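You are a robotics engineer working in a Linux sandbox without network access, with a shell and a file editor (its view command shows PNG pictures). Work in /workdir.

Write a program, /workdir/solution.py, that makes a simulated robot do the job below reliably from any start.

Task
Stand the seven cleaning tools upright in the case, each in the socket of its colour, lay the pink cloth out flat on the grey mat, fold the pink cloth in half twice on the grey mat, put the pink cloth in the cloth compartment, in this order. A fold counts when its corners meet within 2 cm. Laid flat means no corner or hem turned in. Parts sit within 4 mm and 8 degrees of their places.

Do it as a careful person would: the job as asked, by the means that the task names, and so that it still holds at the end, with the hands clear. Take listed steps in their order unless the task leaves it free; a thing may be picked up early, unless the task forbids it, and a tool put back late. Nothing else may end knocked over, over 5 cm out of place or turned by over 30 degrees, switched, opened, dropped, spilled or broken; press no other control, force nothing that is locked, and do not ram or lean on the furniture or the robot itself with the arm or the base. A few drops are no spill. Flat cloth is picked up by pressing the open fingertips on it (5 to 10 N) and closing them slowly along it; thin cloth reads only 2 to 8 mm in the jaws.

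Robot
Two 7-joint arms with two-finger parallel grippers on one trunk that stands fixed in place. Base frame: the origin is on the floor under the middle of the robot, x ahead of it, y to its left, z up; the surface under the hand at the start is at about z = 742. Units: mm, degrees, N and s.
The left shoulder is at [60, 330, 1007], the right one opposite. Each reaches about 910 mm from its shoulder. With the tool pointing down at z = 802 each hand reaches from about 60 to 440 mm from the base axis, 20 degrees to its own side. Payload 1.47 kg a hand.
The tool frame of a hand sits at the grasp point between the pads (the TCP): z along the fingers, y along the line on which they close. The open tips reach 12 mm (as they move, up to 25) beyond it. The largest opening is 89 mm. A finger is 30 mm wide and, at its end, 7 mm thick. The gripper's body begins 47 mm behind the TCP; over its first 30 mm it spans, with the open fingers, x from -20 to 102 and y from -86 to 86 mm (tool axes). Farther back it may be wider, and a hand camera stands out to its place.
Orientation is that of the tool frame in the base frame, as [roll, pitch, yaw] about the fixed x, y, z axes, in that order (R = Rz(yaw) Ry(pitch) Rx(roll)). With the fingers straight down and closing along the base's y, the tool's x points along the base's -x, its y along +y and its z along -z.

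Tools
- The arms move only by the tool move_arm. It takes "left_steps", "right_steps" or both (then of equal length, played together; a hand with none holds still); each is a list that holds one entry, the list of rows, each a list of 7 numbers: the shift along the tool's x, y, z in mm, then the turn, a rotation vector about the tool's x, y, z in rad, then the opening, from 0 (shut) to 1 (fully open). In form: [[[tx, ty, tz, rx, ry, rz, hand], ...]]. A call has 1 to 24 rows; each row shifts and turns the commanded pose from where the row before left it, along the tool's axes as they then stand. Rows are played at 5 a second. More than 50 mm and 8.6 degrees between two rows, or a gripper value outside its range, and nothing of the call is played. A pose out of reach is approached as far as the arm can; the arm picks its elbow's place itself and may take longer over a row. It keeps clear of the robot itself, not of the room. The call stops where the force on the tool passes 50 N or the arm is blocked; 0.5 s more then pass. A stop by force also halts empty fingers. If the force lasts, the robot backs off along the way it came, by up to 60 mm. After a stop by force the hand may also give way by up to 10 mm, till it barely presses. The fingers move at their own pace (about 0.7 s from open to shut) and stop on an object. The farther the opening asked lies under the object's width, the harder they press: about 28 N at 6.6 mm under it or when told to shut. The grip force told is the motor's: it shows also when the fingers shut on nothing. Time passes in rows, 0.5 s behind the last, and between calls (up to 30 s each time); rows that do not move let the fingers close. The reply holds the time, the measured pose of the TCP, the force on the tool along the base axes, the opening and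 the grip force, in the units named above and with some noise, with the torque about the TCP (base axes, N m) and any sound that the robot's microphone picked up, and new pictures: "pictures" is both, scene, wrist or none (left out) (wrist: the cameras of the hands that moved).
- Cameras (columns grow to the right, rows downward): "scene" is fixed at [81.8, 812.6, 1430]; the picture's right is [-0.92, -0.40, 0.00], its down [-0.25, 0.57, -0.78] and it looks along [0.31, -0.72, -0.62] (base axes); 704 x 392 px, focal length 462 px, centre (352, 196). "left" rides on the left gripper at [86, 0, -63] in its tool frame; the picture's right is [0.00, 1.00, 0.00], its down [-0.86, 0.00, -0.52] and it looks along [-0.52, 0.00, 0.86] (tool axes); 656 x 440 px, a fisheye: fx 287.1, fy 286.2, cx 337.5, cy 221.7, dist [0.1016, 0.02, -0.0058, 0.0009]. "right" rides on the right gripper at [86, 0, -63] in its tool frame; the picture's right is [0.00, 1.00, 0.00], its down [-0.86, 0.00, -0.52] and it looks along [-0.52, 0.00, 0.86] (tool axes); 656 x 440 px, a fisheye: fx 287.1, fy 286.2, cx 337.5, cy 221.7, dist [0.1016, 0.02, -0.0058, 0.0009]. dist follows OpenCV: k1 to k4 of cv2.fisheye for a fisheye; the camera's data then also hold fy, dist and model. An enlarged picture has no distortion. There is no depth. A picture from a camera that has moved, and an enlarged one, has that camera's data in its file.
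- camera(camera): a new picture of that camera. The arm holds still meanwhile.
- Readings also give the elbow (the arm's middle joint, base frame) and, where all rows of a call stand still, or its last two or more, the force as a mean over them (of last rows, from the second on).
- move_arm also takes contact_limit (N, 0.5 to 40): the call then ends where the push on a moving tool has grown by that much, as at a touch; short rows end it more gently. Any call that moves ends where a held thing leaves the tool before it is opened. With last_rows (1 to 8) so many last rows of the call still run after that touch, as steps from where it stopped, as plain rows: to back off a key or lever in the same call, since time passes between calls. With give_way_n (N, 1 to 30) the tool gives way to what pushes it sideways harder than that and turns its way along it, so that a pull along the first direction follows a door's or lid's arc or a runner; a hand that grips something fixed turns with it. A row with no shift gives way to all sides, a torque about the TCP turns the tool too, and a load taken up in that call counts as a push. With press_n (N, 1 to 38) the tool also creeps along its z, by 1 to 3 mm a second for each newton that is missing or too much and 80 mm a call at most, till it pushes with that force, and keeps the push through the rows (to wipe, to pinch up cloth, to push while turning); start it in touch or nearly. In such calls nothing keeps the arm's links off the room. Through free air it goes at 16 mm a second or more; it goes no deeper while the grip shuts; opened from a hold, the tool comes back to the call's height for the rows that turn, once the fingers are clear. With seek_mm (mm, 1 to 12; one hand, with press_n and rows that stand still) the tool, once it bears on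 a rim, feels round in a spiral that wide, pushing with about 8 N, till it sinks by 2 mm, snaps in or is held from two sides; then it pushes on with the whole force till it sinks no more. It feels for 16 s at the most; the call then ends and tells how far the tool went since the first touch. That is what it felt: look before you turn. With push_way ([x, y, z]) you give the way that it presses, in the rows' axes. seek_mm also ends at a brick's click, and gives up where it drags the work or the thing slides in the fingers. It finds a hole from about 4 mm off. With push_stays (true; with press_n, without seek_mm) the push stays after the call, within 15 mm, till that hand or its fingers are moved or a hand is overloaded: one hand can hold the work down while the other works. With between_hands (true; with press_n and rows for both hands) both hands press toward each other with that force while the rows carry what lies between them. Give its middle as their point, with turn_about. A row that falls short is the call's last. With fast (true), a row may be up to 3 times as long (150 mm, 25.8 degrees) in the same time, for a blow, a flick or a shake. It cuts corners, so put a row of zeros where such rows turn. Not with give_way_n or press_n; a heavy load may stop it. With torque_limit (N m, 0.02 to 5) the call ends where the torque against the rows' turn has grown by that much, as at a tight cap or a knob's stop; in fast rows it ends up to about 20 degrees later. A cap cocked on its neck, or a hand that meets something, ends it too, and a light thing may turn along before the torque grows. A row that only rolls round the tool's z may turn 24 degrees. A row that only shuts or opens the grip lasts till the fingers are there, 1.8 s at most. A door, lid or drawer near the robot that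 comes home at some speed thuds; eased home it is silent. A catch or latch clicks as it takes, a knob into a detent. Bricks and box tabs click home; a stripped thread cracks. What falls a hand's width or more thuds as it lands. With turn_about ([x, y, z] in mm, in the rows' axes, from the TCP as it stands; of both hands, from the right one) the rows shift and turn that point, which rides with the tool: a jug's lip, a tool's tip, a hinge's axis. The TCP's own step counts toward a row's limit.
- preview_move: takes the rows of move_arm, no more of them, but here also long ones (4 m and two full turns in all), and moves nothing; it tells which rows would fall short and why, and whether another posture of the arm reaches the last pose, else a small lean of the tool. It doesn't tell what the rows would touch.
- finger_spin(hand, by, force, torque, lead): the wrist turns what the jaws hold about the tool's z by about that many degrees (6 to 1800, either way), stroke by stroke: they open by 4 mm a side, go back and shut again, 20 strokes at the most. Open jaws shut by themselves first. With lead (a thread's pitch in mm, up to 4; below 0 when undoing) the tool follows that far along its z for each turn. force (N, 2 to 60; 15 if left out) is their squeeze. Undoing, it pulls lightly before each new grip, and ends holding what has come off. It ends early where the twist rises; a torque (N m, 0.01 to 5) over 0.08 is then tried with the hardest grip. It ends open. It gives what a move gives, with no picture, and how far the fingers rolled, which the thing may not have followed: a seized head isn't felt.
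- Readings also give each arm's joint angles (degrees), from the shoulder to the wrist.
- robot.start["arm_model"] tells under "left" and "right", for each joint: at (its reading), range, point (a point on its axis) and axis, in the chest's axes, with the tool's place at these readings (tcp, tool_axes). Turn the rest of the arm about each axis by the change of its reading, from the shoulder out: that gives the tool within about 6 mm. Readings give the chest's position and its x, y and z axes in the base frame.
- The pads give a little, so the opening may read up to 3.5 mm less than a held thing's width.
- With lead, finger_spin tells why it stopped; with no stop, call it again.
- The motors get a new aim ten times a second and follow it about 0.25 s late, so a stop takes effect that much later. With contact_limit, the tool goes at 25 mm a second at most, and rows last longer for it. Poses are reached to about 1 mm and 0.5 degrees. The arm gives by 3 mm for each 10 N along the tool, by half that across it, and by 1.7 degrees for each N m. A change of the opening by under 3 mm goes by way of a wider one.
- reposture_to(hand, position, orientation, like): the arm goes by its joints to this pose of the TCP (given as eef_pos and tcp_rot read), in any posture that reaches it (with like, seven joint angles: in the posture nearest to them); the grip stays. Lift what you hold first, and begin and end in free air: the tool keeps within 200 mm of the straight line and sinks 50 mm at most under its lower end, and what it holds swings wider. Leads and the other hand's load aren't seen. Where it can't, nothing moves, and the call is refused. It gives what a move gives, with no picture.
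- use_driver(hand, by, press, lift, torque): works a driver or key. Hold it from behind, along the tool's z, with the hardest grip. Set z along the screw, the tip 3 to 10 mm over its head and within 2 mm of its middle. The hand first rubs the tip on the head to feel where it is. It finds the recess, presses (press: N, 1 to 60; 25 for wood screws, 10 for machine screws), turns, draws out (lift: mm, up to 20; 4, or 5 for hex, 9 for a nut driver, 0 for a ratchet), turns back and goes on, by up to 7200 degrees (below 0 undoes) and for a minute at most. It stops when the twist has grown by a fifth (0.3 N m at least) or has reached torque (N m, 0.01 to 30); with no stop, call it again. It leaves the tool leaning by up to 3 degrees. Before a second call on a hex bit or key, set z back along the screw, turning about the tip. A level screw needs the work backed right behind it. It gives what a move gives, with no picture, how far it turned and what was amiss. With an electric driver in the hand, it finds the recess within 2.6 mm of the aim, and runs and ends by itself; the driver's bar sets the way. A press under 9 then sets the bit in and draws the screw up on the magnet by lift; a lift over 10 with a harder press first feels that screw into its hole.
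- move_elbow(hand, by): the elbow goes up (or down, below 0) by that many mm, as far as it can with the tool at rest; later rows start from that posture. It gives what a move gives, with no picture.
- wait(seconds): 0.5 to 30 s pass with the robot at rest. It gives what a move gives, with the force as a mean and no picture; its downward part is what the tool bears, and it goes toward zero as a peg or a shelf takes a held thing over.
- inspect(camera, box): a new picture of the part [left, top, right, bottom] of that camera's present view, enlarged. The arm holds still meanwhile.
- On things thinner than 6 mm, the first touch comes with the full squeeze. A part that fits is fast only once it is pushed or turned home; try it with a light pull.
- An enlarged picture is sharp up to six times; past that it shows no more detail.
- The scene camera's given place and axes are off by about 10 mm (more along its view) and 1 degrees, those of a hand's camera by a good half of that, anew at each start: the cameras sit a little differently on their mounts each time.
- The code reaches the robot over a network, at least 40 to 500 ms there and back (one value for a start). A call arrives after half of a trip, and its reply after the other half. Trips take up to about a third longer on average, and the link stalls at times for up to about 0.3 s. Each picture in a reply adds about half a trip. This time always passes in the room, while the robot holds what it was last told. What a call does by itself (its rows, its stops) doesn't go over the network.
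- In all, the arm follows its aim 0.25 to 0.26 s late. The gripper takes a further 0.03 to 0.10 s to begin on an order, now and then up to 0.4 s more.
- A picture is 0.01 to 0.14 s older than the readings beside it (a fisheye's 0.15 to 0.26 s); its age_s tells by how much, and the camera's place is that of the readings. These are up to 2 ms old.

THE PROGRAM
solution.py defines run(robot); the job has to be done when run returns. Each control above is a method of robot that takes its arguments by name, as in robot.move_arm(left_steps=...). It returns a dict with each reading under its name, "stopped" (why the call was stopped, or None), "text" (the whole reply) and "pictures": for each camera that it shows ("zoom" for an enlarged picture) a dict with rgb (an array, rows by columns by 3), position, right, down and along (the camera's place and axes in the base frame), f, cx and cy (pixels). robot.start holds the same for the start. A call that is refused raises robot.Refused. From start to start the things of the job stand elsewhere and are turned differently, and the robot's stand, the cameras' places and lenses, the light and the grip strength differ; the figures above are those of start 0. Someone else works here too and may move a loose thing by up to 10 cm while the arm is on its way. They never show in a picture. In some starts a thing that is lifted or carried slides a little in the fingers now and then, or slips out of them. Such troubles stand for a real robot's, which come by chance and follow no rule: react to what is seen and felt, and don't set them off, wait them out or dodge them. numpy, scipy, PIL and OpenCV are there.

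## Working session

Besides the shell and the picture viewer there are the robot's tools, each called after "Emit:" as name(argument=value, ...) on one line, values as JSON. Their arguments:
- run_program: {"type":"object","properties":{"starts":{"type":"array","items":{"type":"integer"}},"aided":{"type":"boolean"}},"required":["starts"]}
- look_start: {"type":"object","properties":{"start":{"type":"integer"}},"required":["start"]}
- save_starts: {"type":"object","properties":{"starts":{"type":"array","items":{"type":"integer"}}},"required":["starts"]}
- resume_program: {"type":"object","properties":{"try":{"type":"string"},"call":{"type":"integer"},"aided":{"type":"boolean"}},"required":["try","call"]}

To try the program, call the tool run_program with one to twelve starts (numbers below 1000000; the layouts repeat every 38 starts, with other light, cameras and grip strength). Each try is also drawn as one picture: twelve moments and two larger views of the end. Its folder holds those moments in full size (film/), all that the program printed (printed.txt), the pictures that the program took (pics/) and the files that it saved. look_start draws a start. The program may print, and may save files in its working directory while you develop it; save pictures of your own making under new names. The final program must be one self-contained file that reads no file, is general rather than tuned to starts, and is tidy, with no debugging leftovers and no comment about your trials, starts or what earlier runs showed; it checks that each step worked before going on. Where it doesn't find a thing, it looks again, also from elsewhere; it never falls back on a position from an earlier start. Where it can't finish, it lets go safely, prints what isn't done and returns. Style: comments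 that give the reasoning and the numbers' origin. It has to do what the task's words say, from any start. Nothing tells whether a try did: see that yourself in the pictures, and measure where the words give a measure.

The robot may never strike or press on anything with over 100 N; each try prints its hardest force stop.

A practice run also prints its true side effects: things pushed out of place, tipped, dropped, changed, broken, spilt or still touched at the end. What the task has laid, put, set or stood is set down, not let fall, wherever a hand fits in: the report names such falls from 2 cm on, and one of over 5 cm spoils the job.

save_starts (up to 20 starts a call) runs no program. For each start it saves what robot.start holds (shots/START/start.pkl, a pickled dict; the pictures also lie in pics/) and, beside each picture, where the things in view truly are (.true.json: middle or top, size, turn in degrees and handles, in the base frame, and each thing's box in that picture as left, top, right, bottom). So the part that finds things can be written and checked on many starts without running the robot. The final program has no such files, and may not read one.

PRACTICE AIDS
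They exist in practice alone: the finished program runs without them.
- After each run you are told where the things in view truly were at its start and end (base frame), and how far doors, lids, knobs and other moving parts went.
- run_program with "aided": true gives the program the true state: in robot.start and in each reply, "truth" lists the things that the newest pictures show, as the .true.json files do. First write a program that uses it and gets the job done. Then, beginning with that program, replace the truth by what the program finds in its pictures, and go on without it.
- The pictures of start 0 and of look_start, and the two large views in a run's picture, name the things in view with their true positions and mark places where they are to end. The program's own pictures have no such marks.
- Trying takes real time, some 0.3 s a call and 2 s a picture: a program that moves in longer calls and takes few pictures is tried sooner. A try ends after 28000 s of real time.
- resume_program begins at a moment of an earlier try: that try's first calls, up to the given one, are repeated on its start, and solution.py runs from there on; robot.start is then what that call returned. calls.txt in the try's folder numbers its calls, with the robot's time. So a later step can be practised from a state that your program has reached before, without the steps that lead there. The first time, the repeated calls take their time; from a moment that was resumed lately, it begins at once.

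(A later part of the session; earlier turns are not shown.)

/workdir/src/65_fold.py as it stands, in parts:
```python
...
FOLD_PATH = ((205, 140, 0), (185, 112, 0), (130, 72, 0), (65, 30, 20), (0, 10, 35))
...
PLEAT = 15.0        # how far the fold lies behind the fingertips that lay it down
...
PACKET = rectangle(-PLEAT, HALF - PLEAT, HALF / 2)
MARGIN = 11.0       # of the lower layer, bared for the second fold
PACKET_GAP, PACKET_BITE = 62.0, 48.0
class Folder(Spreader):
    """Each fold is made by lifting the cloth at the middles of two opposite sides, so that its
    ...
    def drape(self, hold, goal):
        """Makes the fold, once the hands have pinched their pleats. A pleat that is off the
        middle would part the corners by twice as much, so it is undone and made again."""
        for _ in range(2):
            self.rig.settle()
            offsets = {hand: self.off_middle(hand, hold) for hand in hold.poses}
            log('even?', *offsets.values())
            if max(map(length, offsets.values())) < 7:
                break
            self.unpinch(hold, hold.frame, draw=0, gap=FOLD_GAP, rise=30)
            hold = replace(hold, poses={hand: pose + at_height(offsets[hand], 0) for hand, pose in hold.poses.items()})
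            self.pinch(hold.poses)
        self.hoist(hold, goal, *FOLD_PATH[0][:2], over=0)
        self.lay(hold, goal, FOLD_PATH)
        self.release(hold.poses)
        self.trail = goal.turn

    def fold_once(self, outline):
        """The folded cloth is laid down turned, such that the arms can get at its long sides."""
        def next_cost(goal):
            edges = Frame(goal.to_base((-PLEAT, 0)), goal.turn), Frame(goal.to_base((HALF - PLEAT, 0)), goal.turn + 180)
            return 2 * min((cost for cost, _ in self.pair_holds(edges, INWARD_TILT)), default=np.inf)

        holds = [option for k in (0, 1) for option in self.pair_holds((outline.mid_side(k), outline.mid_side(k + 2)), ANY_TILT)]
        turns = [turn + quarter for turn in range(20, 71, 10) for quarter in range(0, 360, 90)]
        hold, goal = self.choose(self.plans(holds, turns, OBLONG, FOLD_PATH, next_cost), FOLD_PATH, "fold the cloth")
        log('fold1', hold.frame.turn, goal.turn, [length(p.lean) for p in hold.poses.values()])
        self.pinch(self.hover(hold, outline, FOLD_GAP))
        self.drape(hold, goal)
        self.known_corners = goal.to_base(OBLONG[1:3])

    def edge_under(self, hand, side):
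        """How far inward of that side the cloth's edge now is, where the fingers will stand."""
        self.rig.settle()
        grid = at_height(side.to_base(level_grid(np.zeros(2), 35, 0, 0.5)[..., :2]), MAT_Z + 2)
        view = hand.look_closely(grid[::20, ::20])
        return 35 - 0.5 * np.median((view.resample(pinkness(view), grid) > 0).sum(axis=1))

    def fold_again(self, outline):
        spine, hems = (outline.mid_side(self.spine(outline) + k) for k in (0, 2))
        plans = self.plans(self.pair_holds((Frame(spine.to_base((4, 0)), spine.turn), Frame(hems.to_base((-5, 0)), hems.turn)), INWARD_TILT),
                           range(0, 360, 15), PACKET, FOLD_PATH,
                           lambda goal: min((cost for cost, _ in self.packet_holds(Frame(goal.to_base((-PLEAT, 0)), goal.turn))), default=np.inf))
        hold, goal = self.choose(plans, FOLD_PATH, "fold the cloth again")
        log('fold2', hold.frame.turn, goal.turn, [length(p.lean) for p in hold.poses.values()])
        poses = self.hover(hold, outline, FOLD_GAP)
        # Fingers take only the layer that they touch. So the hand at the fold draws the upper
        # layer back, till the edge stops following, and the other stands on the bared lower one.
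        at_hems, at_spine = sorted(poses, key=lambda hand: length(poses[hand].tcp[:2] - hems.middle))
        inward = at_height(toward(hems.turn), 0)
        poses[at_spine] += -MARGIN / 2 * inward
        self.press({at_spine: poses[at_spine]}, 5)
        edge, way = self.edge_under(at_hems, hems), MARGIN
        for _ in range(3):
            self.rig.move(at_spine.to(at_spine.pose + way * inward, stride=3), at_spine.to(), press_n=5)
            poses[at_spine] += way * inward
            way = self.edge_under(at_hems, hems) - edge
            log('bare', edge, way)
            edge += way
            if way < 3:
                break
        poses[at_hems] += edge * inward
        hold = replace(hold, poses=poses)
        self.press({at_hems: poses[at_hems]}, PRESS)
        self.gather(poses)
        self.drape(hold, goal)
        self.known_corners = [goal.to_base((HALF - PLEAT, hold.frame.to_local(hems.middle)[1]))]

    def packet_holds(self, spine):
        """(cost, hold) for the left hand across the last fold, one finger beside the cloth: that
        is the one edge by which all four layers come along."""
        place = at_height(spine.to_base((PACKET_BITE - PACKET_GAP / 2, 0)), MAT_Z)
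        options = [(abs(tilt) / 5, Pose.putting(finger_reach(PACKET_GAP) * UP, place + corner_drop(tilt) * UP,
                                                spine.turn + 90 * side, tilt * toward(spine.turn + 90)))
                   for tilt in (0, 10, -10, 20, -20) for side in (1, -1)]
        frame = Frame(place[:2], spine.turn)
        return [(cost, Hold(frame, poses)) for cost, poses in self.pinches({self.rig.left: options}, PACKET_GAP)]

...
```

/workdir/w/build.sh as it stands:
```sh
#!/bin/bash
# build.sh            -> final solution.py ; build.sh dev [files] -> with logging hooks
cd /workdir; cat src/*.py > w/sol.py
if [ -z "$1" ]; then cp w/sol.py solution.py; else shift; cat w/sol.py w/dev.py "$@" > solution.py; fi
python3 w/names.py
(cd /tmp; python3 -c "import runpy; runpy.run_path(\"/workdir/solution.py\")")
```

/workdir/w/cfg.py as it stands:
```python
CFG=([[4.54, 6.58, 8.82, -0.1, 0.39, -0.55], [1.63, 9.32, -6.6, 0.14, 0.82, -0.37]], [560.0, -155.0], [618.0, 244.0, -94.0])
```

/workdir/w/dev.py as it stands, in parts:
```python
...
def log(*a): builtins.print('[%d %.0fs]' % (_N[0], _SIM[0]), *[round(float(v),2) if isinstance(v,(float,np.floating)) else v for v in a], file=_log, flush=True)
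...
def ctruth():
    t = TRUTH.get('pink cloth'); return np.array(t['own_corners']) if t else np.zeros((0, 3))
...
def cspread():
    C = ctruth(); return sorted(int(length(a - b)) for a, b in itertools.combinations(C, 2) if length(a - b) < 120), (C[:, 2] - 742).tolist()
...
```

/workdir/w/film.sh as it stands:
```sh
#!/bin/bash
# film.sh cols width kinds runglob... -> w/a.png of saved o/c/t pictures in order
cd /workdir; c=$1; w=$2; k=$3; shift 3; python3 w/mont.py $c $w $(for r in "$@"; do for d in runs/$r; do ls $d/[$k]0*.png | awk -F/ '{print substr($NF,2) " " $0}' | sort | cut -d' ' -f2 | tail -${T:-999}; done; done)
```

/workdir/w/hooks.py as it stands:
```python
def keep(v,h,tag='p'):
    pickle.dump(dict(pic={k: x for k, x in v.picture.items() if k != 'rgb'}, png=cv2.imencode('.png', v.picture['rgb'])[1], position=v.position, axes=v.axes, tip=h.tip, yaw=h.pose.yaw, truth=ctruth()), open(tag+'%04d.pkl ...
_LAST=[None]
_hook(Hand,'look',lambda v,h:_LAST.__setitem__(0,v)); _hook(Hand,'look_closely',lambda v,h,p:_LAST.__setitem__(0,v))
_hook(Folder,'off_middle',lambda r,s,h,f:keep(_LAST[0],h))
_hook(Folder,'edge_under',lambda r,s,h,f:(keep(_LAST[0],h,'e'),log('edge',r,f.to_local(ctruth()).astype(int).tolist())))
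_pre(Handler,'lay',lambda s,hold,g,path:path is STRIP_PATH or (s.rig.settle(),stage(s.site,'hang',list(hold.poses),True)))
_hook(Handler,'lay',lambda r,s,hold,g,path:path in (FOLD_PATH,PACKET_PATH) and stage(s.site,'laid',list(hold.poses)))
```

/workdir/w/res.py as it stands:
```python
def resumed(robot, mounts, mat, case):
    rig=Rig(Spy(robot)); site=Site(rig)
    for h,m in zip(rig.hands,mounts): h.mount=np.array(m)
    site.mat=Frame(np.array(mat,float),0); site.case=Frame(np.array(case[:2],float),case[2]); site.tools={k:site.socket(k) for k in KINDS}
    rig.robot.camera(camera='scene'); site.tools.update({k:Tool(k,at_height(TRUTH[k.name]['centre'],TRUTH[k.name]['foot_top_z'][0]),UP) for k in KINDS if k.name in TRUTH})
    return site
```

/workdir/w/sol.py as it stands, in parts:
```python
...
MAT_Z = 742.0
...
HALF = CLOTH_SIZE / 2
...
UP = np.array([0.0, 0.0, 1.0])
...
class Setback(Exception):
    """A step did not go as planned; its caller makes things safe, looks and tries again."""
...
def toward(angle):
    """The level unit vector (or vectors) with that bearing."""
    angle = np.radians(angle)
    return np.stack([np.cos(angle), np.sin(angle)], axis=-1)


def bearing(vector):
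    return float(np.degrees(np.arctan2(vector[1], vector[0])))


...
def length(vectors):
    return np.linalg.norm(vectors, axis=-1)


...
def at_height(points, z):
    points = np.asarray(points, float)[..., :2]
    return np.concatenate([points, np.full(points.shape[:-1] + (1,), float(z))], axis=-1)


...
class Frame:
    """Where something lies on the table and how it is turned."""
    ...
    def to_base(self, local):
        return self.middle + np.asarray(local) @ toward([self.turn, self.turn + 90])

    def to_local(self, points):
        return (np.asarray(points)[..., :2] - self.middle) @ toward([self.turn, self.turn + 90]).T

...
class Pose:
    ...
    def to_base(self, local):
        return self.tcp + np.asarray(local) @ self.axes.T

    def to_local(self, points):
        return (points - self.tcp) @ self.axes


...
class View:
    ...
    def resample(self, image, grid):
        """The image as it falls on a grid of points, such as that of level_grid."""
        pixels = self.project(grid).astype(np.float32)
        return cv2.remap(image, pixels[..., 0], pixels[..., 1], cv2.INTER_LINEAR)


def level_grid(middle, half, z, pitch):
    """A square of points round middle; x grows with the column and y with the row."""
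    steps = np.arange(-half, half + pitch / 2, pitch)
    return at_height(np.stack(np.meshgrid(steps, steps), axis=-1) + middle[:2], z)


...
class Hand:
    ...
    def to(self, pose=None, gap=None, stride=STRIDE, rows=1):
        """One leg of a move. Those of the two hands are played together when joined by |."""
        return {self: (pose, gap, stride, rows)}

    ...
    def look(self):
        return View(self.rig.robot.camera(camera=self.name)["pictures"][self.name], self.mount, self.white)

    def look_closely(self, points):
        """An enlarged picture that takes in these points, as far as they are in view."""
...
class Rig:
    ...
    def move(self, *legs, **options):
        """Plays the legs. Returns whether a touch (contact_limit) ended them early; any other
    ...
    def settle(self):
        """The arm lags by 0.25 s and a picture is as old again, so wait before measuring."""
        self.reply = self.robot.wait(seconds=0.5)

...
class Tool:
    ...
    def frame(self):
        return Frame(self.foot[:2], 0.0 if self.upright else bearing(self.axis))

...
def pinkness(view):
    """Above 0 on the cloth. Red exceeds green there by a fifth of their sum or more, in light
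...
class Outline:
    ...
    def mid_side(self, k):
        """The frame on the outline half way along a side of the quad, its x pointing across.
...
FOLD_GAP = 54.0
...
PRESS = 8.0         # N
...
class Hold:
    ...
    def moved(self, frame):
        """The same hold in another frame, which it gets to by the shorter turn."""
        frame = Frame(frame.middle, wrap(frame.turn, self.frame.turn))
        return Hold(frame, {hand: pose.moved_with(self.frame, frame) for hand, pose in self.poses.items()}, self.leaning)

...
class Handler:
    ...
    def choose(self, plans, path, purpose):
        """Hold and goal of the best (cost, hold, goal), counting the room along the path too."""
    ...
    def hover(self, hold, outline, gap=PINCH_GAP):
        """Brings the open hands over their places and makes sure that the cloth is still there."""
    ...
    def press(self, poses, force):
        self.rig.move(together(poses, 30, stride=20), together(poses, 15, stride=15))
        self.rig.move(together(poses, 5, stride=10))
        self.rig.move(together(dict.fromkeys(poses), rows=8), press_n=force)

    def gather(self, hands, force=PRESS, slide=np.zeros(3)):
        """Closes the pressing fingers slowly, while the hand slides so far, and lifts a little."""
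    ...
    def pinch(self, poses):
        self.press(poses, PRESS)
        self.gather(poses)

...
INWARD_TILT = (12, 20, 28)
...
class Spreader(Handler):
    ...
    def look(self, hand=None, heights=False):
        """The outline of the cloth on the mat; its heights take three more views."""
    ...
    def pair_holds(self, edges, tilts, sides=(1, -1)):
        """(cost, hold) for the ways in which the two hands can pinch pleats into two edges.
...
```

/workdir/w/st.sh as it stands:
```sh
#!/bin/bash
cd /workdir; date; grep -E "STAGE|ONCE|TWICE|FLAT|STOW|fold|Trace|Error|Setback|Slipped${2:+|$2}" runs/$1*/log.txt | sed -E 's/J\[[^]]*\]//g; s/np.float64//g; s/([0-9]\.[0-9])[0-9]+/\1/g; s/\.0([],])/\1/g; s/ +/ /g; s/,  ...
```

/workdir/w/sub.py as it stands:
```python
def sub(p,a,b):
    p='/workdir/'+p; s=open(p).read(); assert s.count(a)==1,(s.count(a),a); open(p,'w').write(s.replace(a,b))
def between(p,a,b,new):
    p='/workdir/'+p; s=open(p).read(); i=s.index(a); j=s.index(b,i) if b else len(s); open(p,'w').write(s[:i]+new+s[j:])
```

View /workdir/w/a.png

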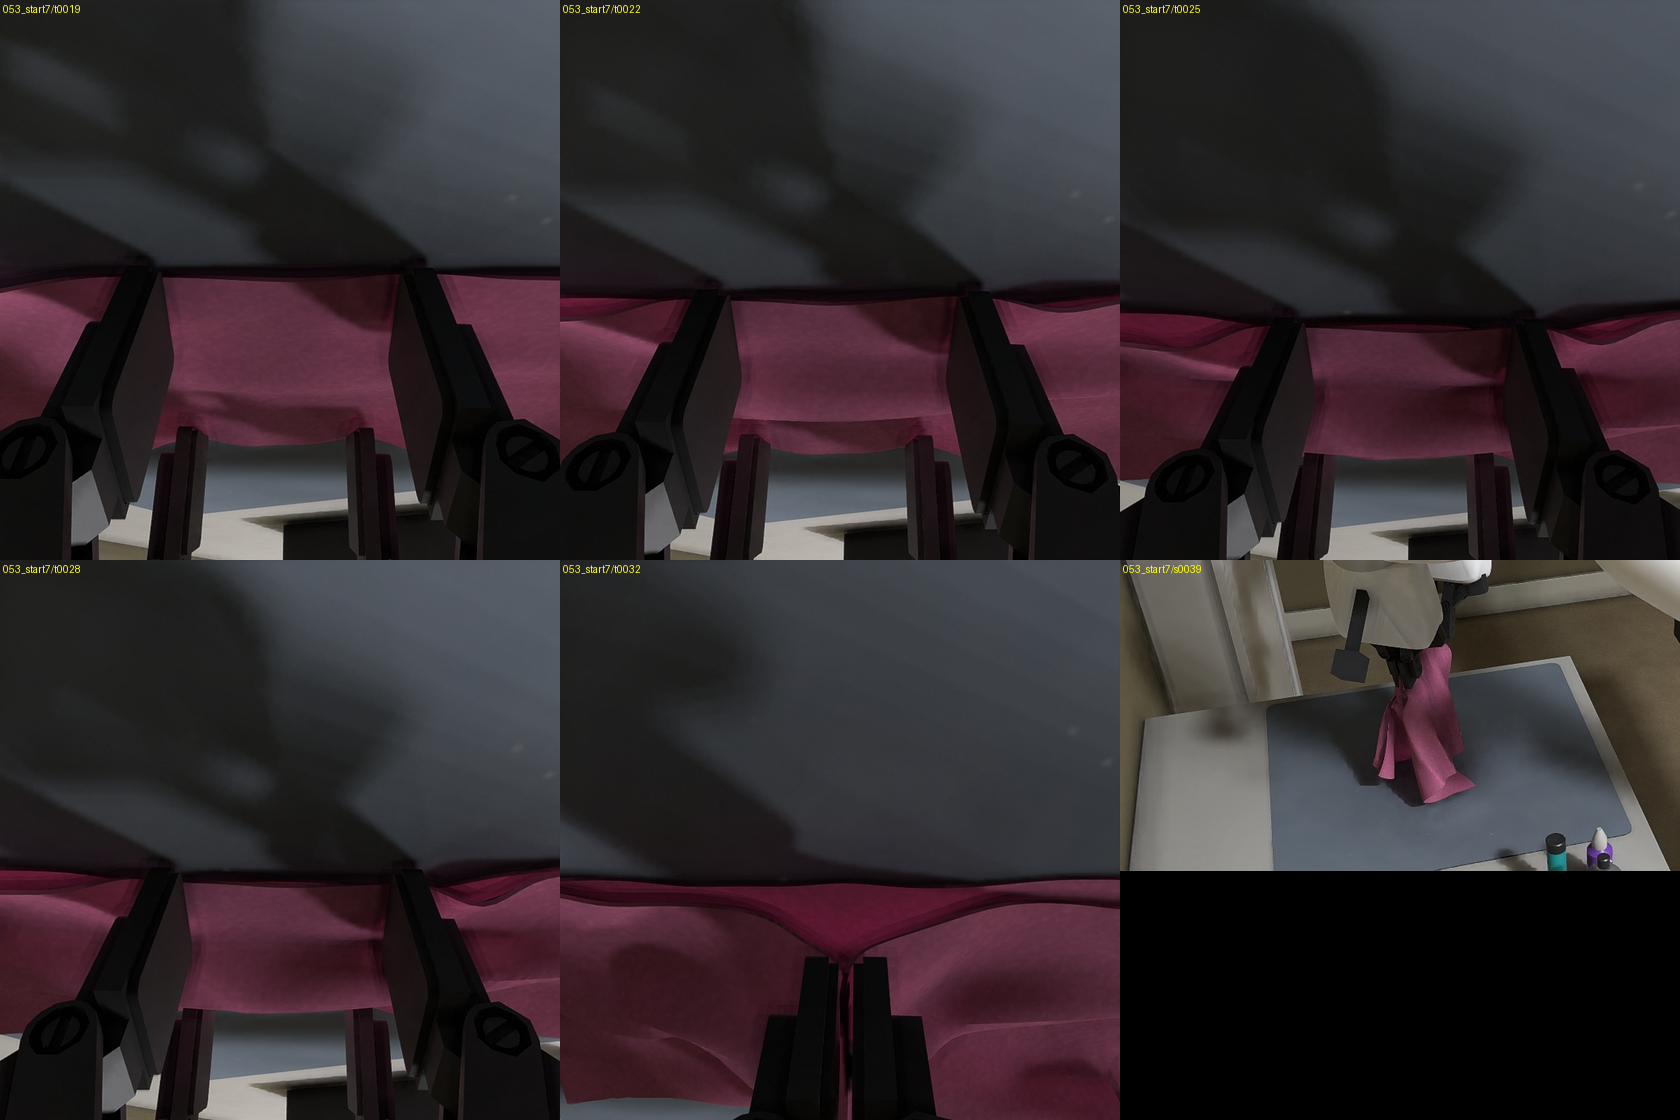

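```bash
cd /workdir; cd w; python3 - <<'E'
from sub import *
between('src/65_fold.py','    def edge_under','    def packet_holds','''    def edge_under(self, hand, side):
        """How far inward of that side the hand sees the cloth begin, for each mm between its fingers."""
        self.rig.settle()
        grid = at_height(side.to_base(level_grid(np.array([10, 0]), 40, 0, 1.0)[24:-24, :, :2]), MAT_Z + 1)
        view = hand.look_closely(grid)
        return 50 - (view.resample(pinkness(view), grid) > 0).sum(axis=1)

    def catch_lower_layer(self, hand, pose, hems):
        """Stands the fingers on the lower of two hems, and returns their pose there.

        Fingers take along only the layer that they touch. Closed a little, they raise it into
        an arch; if no mat shows under that, they are on the upper layer and push it back."""
        rig, inward = self.rig, at_height(toward(hems.turn), 0)
        for _ in range(4):
            place = pose + np.median(self.edge_under(hand, hems)) * inward
            self.press({hand: place}, PRESS)
            edge = np.median(self.edge_under(hand, hems))
            rig.move(hand.to(gap=FOLD_GAP - 18, rows=5), press_n=PRESS)
            arch = self.edge_under(hand, hems).max() - edge
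            log('bare', edge, arch)
            if arch > 6:
                return place
            rig.move(hand.to(gap=FOLD_GAP, rows=5), hand.to(hand.pose + 14 * inward, stride=3), press_n=PRESS)
            rig.move(hand.to(hand.pose + 20 * UP, stride=10), hand.to(place + 40 * UP))
        raise Setback("the lower layer of the cloth could not be caught")

    def fold_again(self, outline):
        spine, hems = (outline.mid_side(self.spine(outline) + k) for k in (0, 2))
        plans = self.plans(self.pair_holds((spine, Frame(hems.to_base((-3.5, 0)), hems.turn)), INWARD_TILT),
                           range(0, 360, 15), PACKET, FOLD_PATH,
                           lambda goal: min((cost for cost, _ in self.packet_holds(Frame(goal.to_base((-PLEAT, 0)), goal.turn))), default=np.inf))
        hold, goal = self.choose(plans, FOLD_PATH, "fold the cloth again")
        log('fold2', hold.frame.turn, goal.turn, [length(p.lean) for p in hold.poses.values()])
        poses = self.hover(hold, outline, FOLD_GAP)
        at_hems, at_spine = sorted(poses, key=lambda hand: length(poses[hand].tcp[:2] - hems.middle))
        poses[at_hems] = self.catch_lower_layer(at_hems, poses[at_hems], hems)
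        self.press({at_spine: poses[at_spine]}, PRESS)
        self.gather(poses)
        self.drape(replace(hold, poses=poses), goal)
        self.known_corners = [goal.to_base((HALF - PLEAT, hold.frame.to_local(hems.middle)[1]))]

''')
sub('src/65_fold.py','if max(map(length, offsets.values())) < 7:','if max(map(length, offsets.values())) < 70:')
sub('w/hooks.py',"log('edge',r,","log('edge',r[::4],")
E
cat > exp15.py <<'E'
def tipshot(h): pass
def run(robot):
    site=resumed(robot,*CFG); f=Folder(site); rig=site.rig
    try:
        o=f.look()
        if o.share>.8: f.fold_once(o); o=f.look()
        log('ONCE',cspread(),o.sides,o.missing); f.trail=bearing(ctruth().mean(0)[:2]-o.middle)
        f.fold_again(o); o=f.look(); log('TWICE',cspread(),o.sides,o.missing,ctruth().tolist())
    except Exception:
        log(traceback.format_exc())
E
cd ..; w/build.sh dev w/cfg.py w/res.py w/hooks.py w/exp15.py
```

```text
(no output)
```

Emit:
resume_program(try="050_start7", call=180, aided=true)

```text
start 7: the program ran to its end; ended at 436 s after 49 calls; force stops 0; side effects: none; picture: runs/054_start7/film.png
truly, at the start (base frame, mm): black kit case middle [618.0, 244.0, 755.0], turned -94.0 degrees; blue screen spray middle [405.0, 447.0, 788.0], turned 42.0 degrees; red air duster middle [441.0, 161.0, 792.0], turned -107.0 degrees; purple dropper bottle middle [427.0, 94.0, 779.0], turned -81.0 degrees; yellow keyboard brush middle [385.0, 283.0, 783.0], turned -88.0 degrees; green gel pot middle [462.0, 235.0, 768.0], turned 141.0 degrees; orange swab tube middle [383.0, 205.0, 782.0], turned 174.0 degrees; teal lens pen middle [472.0, 94.0, 778.0], turned 41.0 degrees; pink cloth middle [587.0, -113.0, 760.0], its own corners [[494.0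, -69.0, 757.0], [564.0, -99.0, 743.0], [570.0, -166.0, 765.0], [652.0, -12.0, 743.0]], 32% lying open; grey mat top [560.0, -155.0, 742.0], turned -90.0 degrees; cloth compartment top [615.0, 189.0, 746.0], turned -94.0 degrees
truly, at the end (base frame, mm): black kit case middle [618.0, 244.0, 755.0], turned -94.0 degrees; blue screen spray middle [405.0, 447.0, 788.0], turned 42.0 degrees; red air duster middle [441.0, 161.0, 792.0], turned -107.0 degrees; purple dropper bottle middle [427.0, 94.0, 779.0], turned -81.0 degrees; yellow keyboard brush middle [385.0, 283.0, 783.0], turned -88.0 degrees; green gel pot middle [462.0, 235.0, 768.0], turned 141.0 degrees; orange swab tube middle [383.0, 205.0, 782.0], turned 174.0 degrees; teal lens pen middle [472.0, 94.0, 778.0], turned 41.0 degrees; pink cloth middle [529.0, -128.0, 748.0], its own corners [[465.0, -194.0, 745.0], [441.0, -169.0, 743.0], [466.0, -193.0, 746.0], [471.0, -192.0, 743.0]], 27% lying open; grey mat top [560.0, -155.0, 742.0], turned -90.0 degrees; cloth compartment top [615.0, 189.0, 746.0], turned -94.0 degrees; light switch rocker middle [886.0, -330.0, 1143.0], turned to 7.0 degrees (shut -7.0, open 7.0)
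truly, parts that move: light switch rocker turns from -7 (shut) to 7 (open) degrees: 7 at the start, 7 to 7 on the way, 7 at the end
```

```bash
cd /workdir; w/st.sh 054 'even|pinched|bare|edge'; w/film.sh 6 280 oesp '054*'
```

```text
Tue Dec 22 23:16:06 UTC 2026
[8 354s] ONCE ([8,10],[1,1,1,1]) [128.7 279.3 129.2 283.4] [4.9 4.2 1. 6.2]
[8 354s] fold2 -210.7 -180.0 [(12.0),(20.0)]
[16 373s] edge [0 0 -1 1 2 2 0 0 0] [[17,-136],[8,141],[1,136],[7,-139]]
[21 381s] edge [-1 0 -1 1 1 1 -1 0 0] [[17,-136],[7,139],[0,134],[6,-138]]
[24 386s] edge [3 2 0 0 1 4 1 2 31] [[15,-135],[3,135],[-11,120],[3,-135]]
[24 386s] bare 0.0 37.0
[29 399s] pinched l 4.3 corner [-92.1 104.6 47.3]
[29 399s] pinched r 3.5 corner [26.2 -103.1 21.7]
[32 400s] even? [-4.9 2.9] [-9.9 5.9]
[37 408s] STAGE hang [3,16,17,33,34,34] top 165.0 l[154 163 151 150] r[116 142 114 114] [[370,-190,29],[374,-170,1],[369,-187,30],[386,-185,30]]
[40 417s] STAGE laid [2,5,6,34,35,38] top 35.0 l[156 160 154 150] r[114 137 112 108] [[465,-194,3],[441,-168,1],[466,-192,4],[471,-192,1]]
[49 434s] TWICE ([1,5,6,34,34,37],[3,1,4,1]) [163.9 124.2 145.8 139.4] [18.4 6.6 1. 3.6] [[465,-194,745],[441,-169,743],[466,-193,746],[471,-192,743]]
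```

View /workdir/w/a.png

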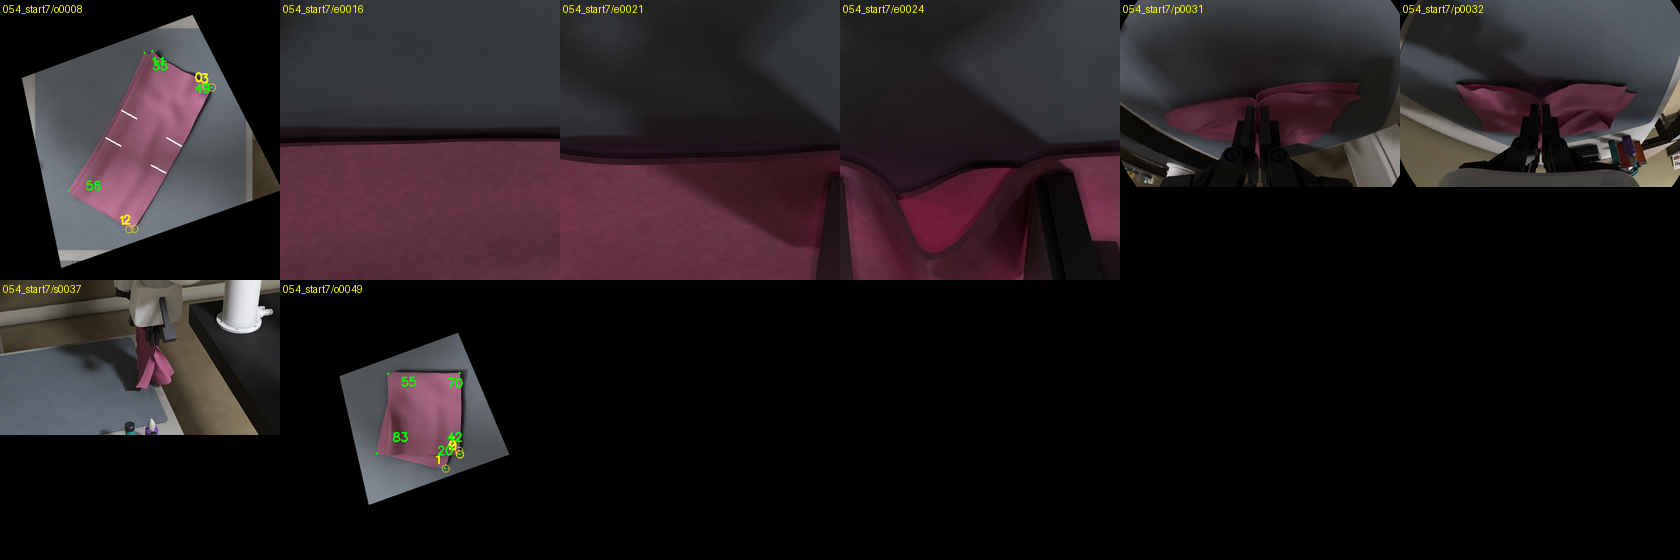

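```bash
cd /workdir; cd w; python3 - <<'E'
from sub import *
sub('src/65_fold.py','''        self.pinch(self.hover(hold, outline, FOLD_GAP))
''','''        hold = hold.moved(Frame(hold.frame.to_base((MARGIN / 2, 0)), hold.frame.turn))
        self.pinch(self.hover(hold, outline, 48))
''')
sub('src/65_fold.py','MARGIN = 11.0 ','MARGIN = 8.0 ')
sub('src/65_fold.py','if arch > 6:','if arch > -60:')
E
cd ..; w/build.sh dev w/cfg.py w/res.py w/hooks.py w/exp15.py
```

```text
(no output)
```

Emit:
resume_program(try="034_start7", call=138, aided=true)

```text
start 7: the program ran to its end; ended at 427 s after 79 calls; force stops 0; side effects: none; picture: runs/055_start7/film.png
truly, at the start (base frame, mm): black kit case middle [618.0, 244.0, 755.0], turned -94.0 degrees; blue screen spray middle [405.0, 447.0, 788.0], turned 42.0 degrees; red air duster middle [441.0, 161.0, 792.0], turned -107.0 degrees; purple dropper bottle middle [427.0, 94.0, 779.0], turned -81.0 degrees; yellow keyboard brush middle [385.0, 283.0, 783.0], turned -88.0 degrees; green gel pot middle [462.0, 235.0, 768.0], turned 141.0 degrees; orange swab tube middle [383.0, 205.0, 782.0], turned 174.0 degrees; teal lens pen middle [472.0, 94.0, 778.0], turned 41.0 degrees; pink cloth middle [587.0, -113.0, 760.0], its own corners [[494.0, -69.0, 757.0], [564.0, -99.0, 743.0], [570.0, -166.0, 765.0], [652.0, -12.0, 743.0]], 32% lying open; grey mat top [560.0, -155.0, 742.0], turned -90.0 degrees; cloth compartment top [615.0, 189.0, 746.0], turned -94.0 degrees
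truly, at the end (base frame, mm): black kit case middle [618.0, 244.0, 755.0], turned -94.0 degrees; blue screen spray middle [405.0, 447.0, 788.0], turned 42.0 degrees; red air duster middle [441.0, 161.0, 792.0], turned -107.0 degrees; purple dropper bottle middle [427.0, 94.0, 779.0], turned -81.0 degrees; yellow keyboard brush middle [385.0, 283.0, 783.0], turned -88.0 degrees; green gel pot middle [462.0, 235.0, 768.0], turned 141.0 degrees; orange swab tube middle [383.0, 205.0, 782.0], turned 174.0 degrees; teal lens pen middle [472.0, 94.0, 778.0], turned 41.0 degrees; pink cloth middle [525.0, -133.0, 749.0], its own corners [[473.0, -206.0, 747.0], [459.0, -200.0, 743.0], [460.0, -196.0, 746.0], [479.0, -198.0, 744.0]], 25% lying open; grey mat top [560.0, -155.0, 742.0], turned -90.0 degrees; cloth compartment top [615.0, 189.0, 746.0], turned -94.0 degrees; light switch rocker middle [886.0, -330.0, 1143.0], turned to 7.0 degrees (shut -7.0, open 7.0)
truly, parts that move: light switch rocker turns from -7 (shut) to 7 (open) degrees: 7 at the start, 7 to 7 on the way, 7 at the end
```

```bash
cd /workdir; w/st.sh 055 'even|pinched|bare|edge'; w/film.sh 6 280 oesp '055*'
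```

```text
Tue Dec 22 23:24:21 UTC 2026
[8 279s] fold1 184.7 240.0 [(12.0),(12.0)]
[19 314s] pinched l 3.1 corner [-30.3 108.4 21.4]
[19 314s] pinched r 2.7 corner [28.5 105.6 21.2]
[22 316s] even? [0.2 0. ] [5.5 0.5]
[26 323s] STAGE hang [16,20] top 150.0 r[128 274 278 115] l[277 115 116 278] [[597,-353,14],[381,-199,30],[370,-211,26],[598,-367,29]]
[29 332s] STAGE laid [6,14] top 25.0 r[124 282 276 112] l[279 118 113 278] [[638,-284,1],[404,-137,1],[410,-136,4],[649,-275,2]]
[38 348s] ONCE ([7,14],[1,1,4,1]) [143.7 277.8 125.4 282.6] [7.6 0.2 3.9 6.6]
[38 348s] fold2 -211.2 -180.0 [(11.9),(20.0)]
[46 365s] edge [0 0 0 -1 -1 -1 -1 -1 -1] [[5,-135],[7,141],[12,137],[20,-139]]
[51 373s] edge [-1 -1 -1 -1 -1 -1 -1 -1 -1] [[5,-135],[7,141],[12,137],[20,-139]]
[54 377s] edge [11 0 -1 -2 -2 -2 0 0 1] [[-3,-124],[4,135],[8,131],[11,-130]]
[54 377s] bare -1.0 12.0
[59 389s] pinched l 7.6 corner [-94.5 117.2 45.8]
[59 389s] pinched r 2.4 corner [33.1 -106.2 22.1]
[62 390s] even? [-1.3 0.8] [-2.4 1.4]
[66 398s] STAGE hang [9,9,16,20,26,27] top 155.0 l[166 164 159 156] r[117 120 118 116] [[366,-207,30],[369,-199,25],[362,-192,26],[388,-191,28]]
[70 408s] STAGE laid [4,9,15,15,18,20] top 34.0 l[163 168 165 154] r[112 125 122 105] [[473,-205,5],[459,-199,1],[461,-196,3],[479,-198,2]]
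[79 425s] TWICE ([5,10,15,16,19,20],[5,1,4,2]) [138.2 139.3 141.1 140.4] [8.2 1.9 4.4 1.8] [[473,-206,747],[459,-200,743],[460,-196,746],[479,-198,744]]
```

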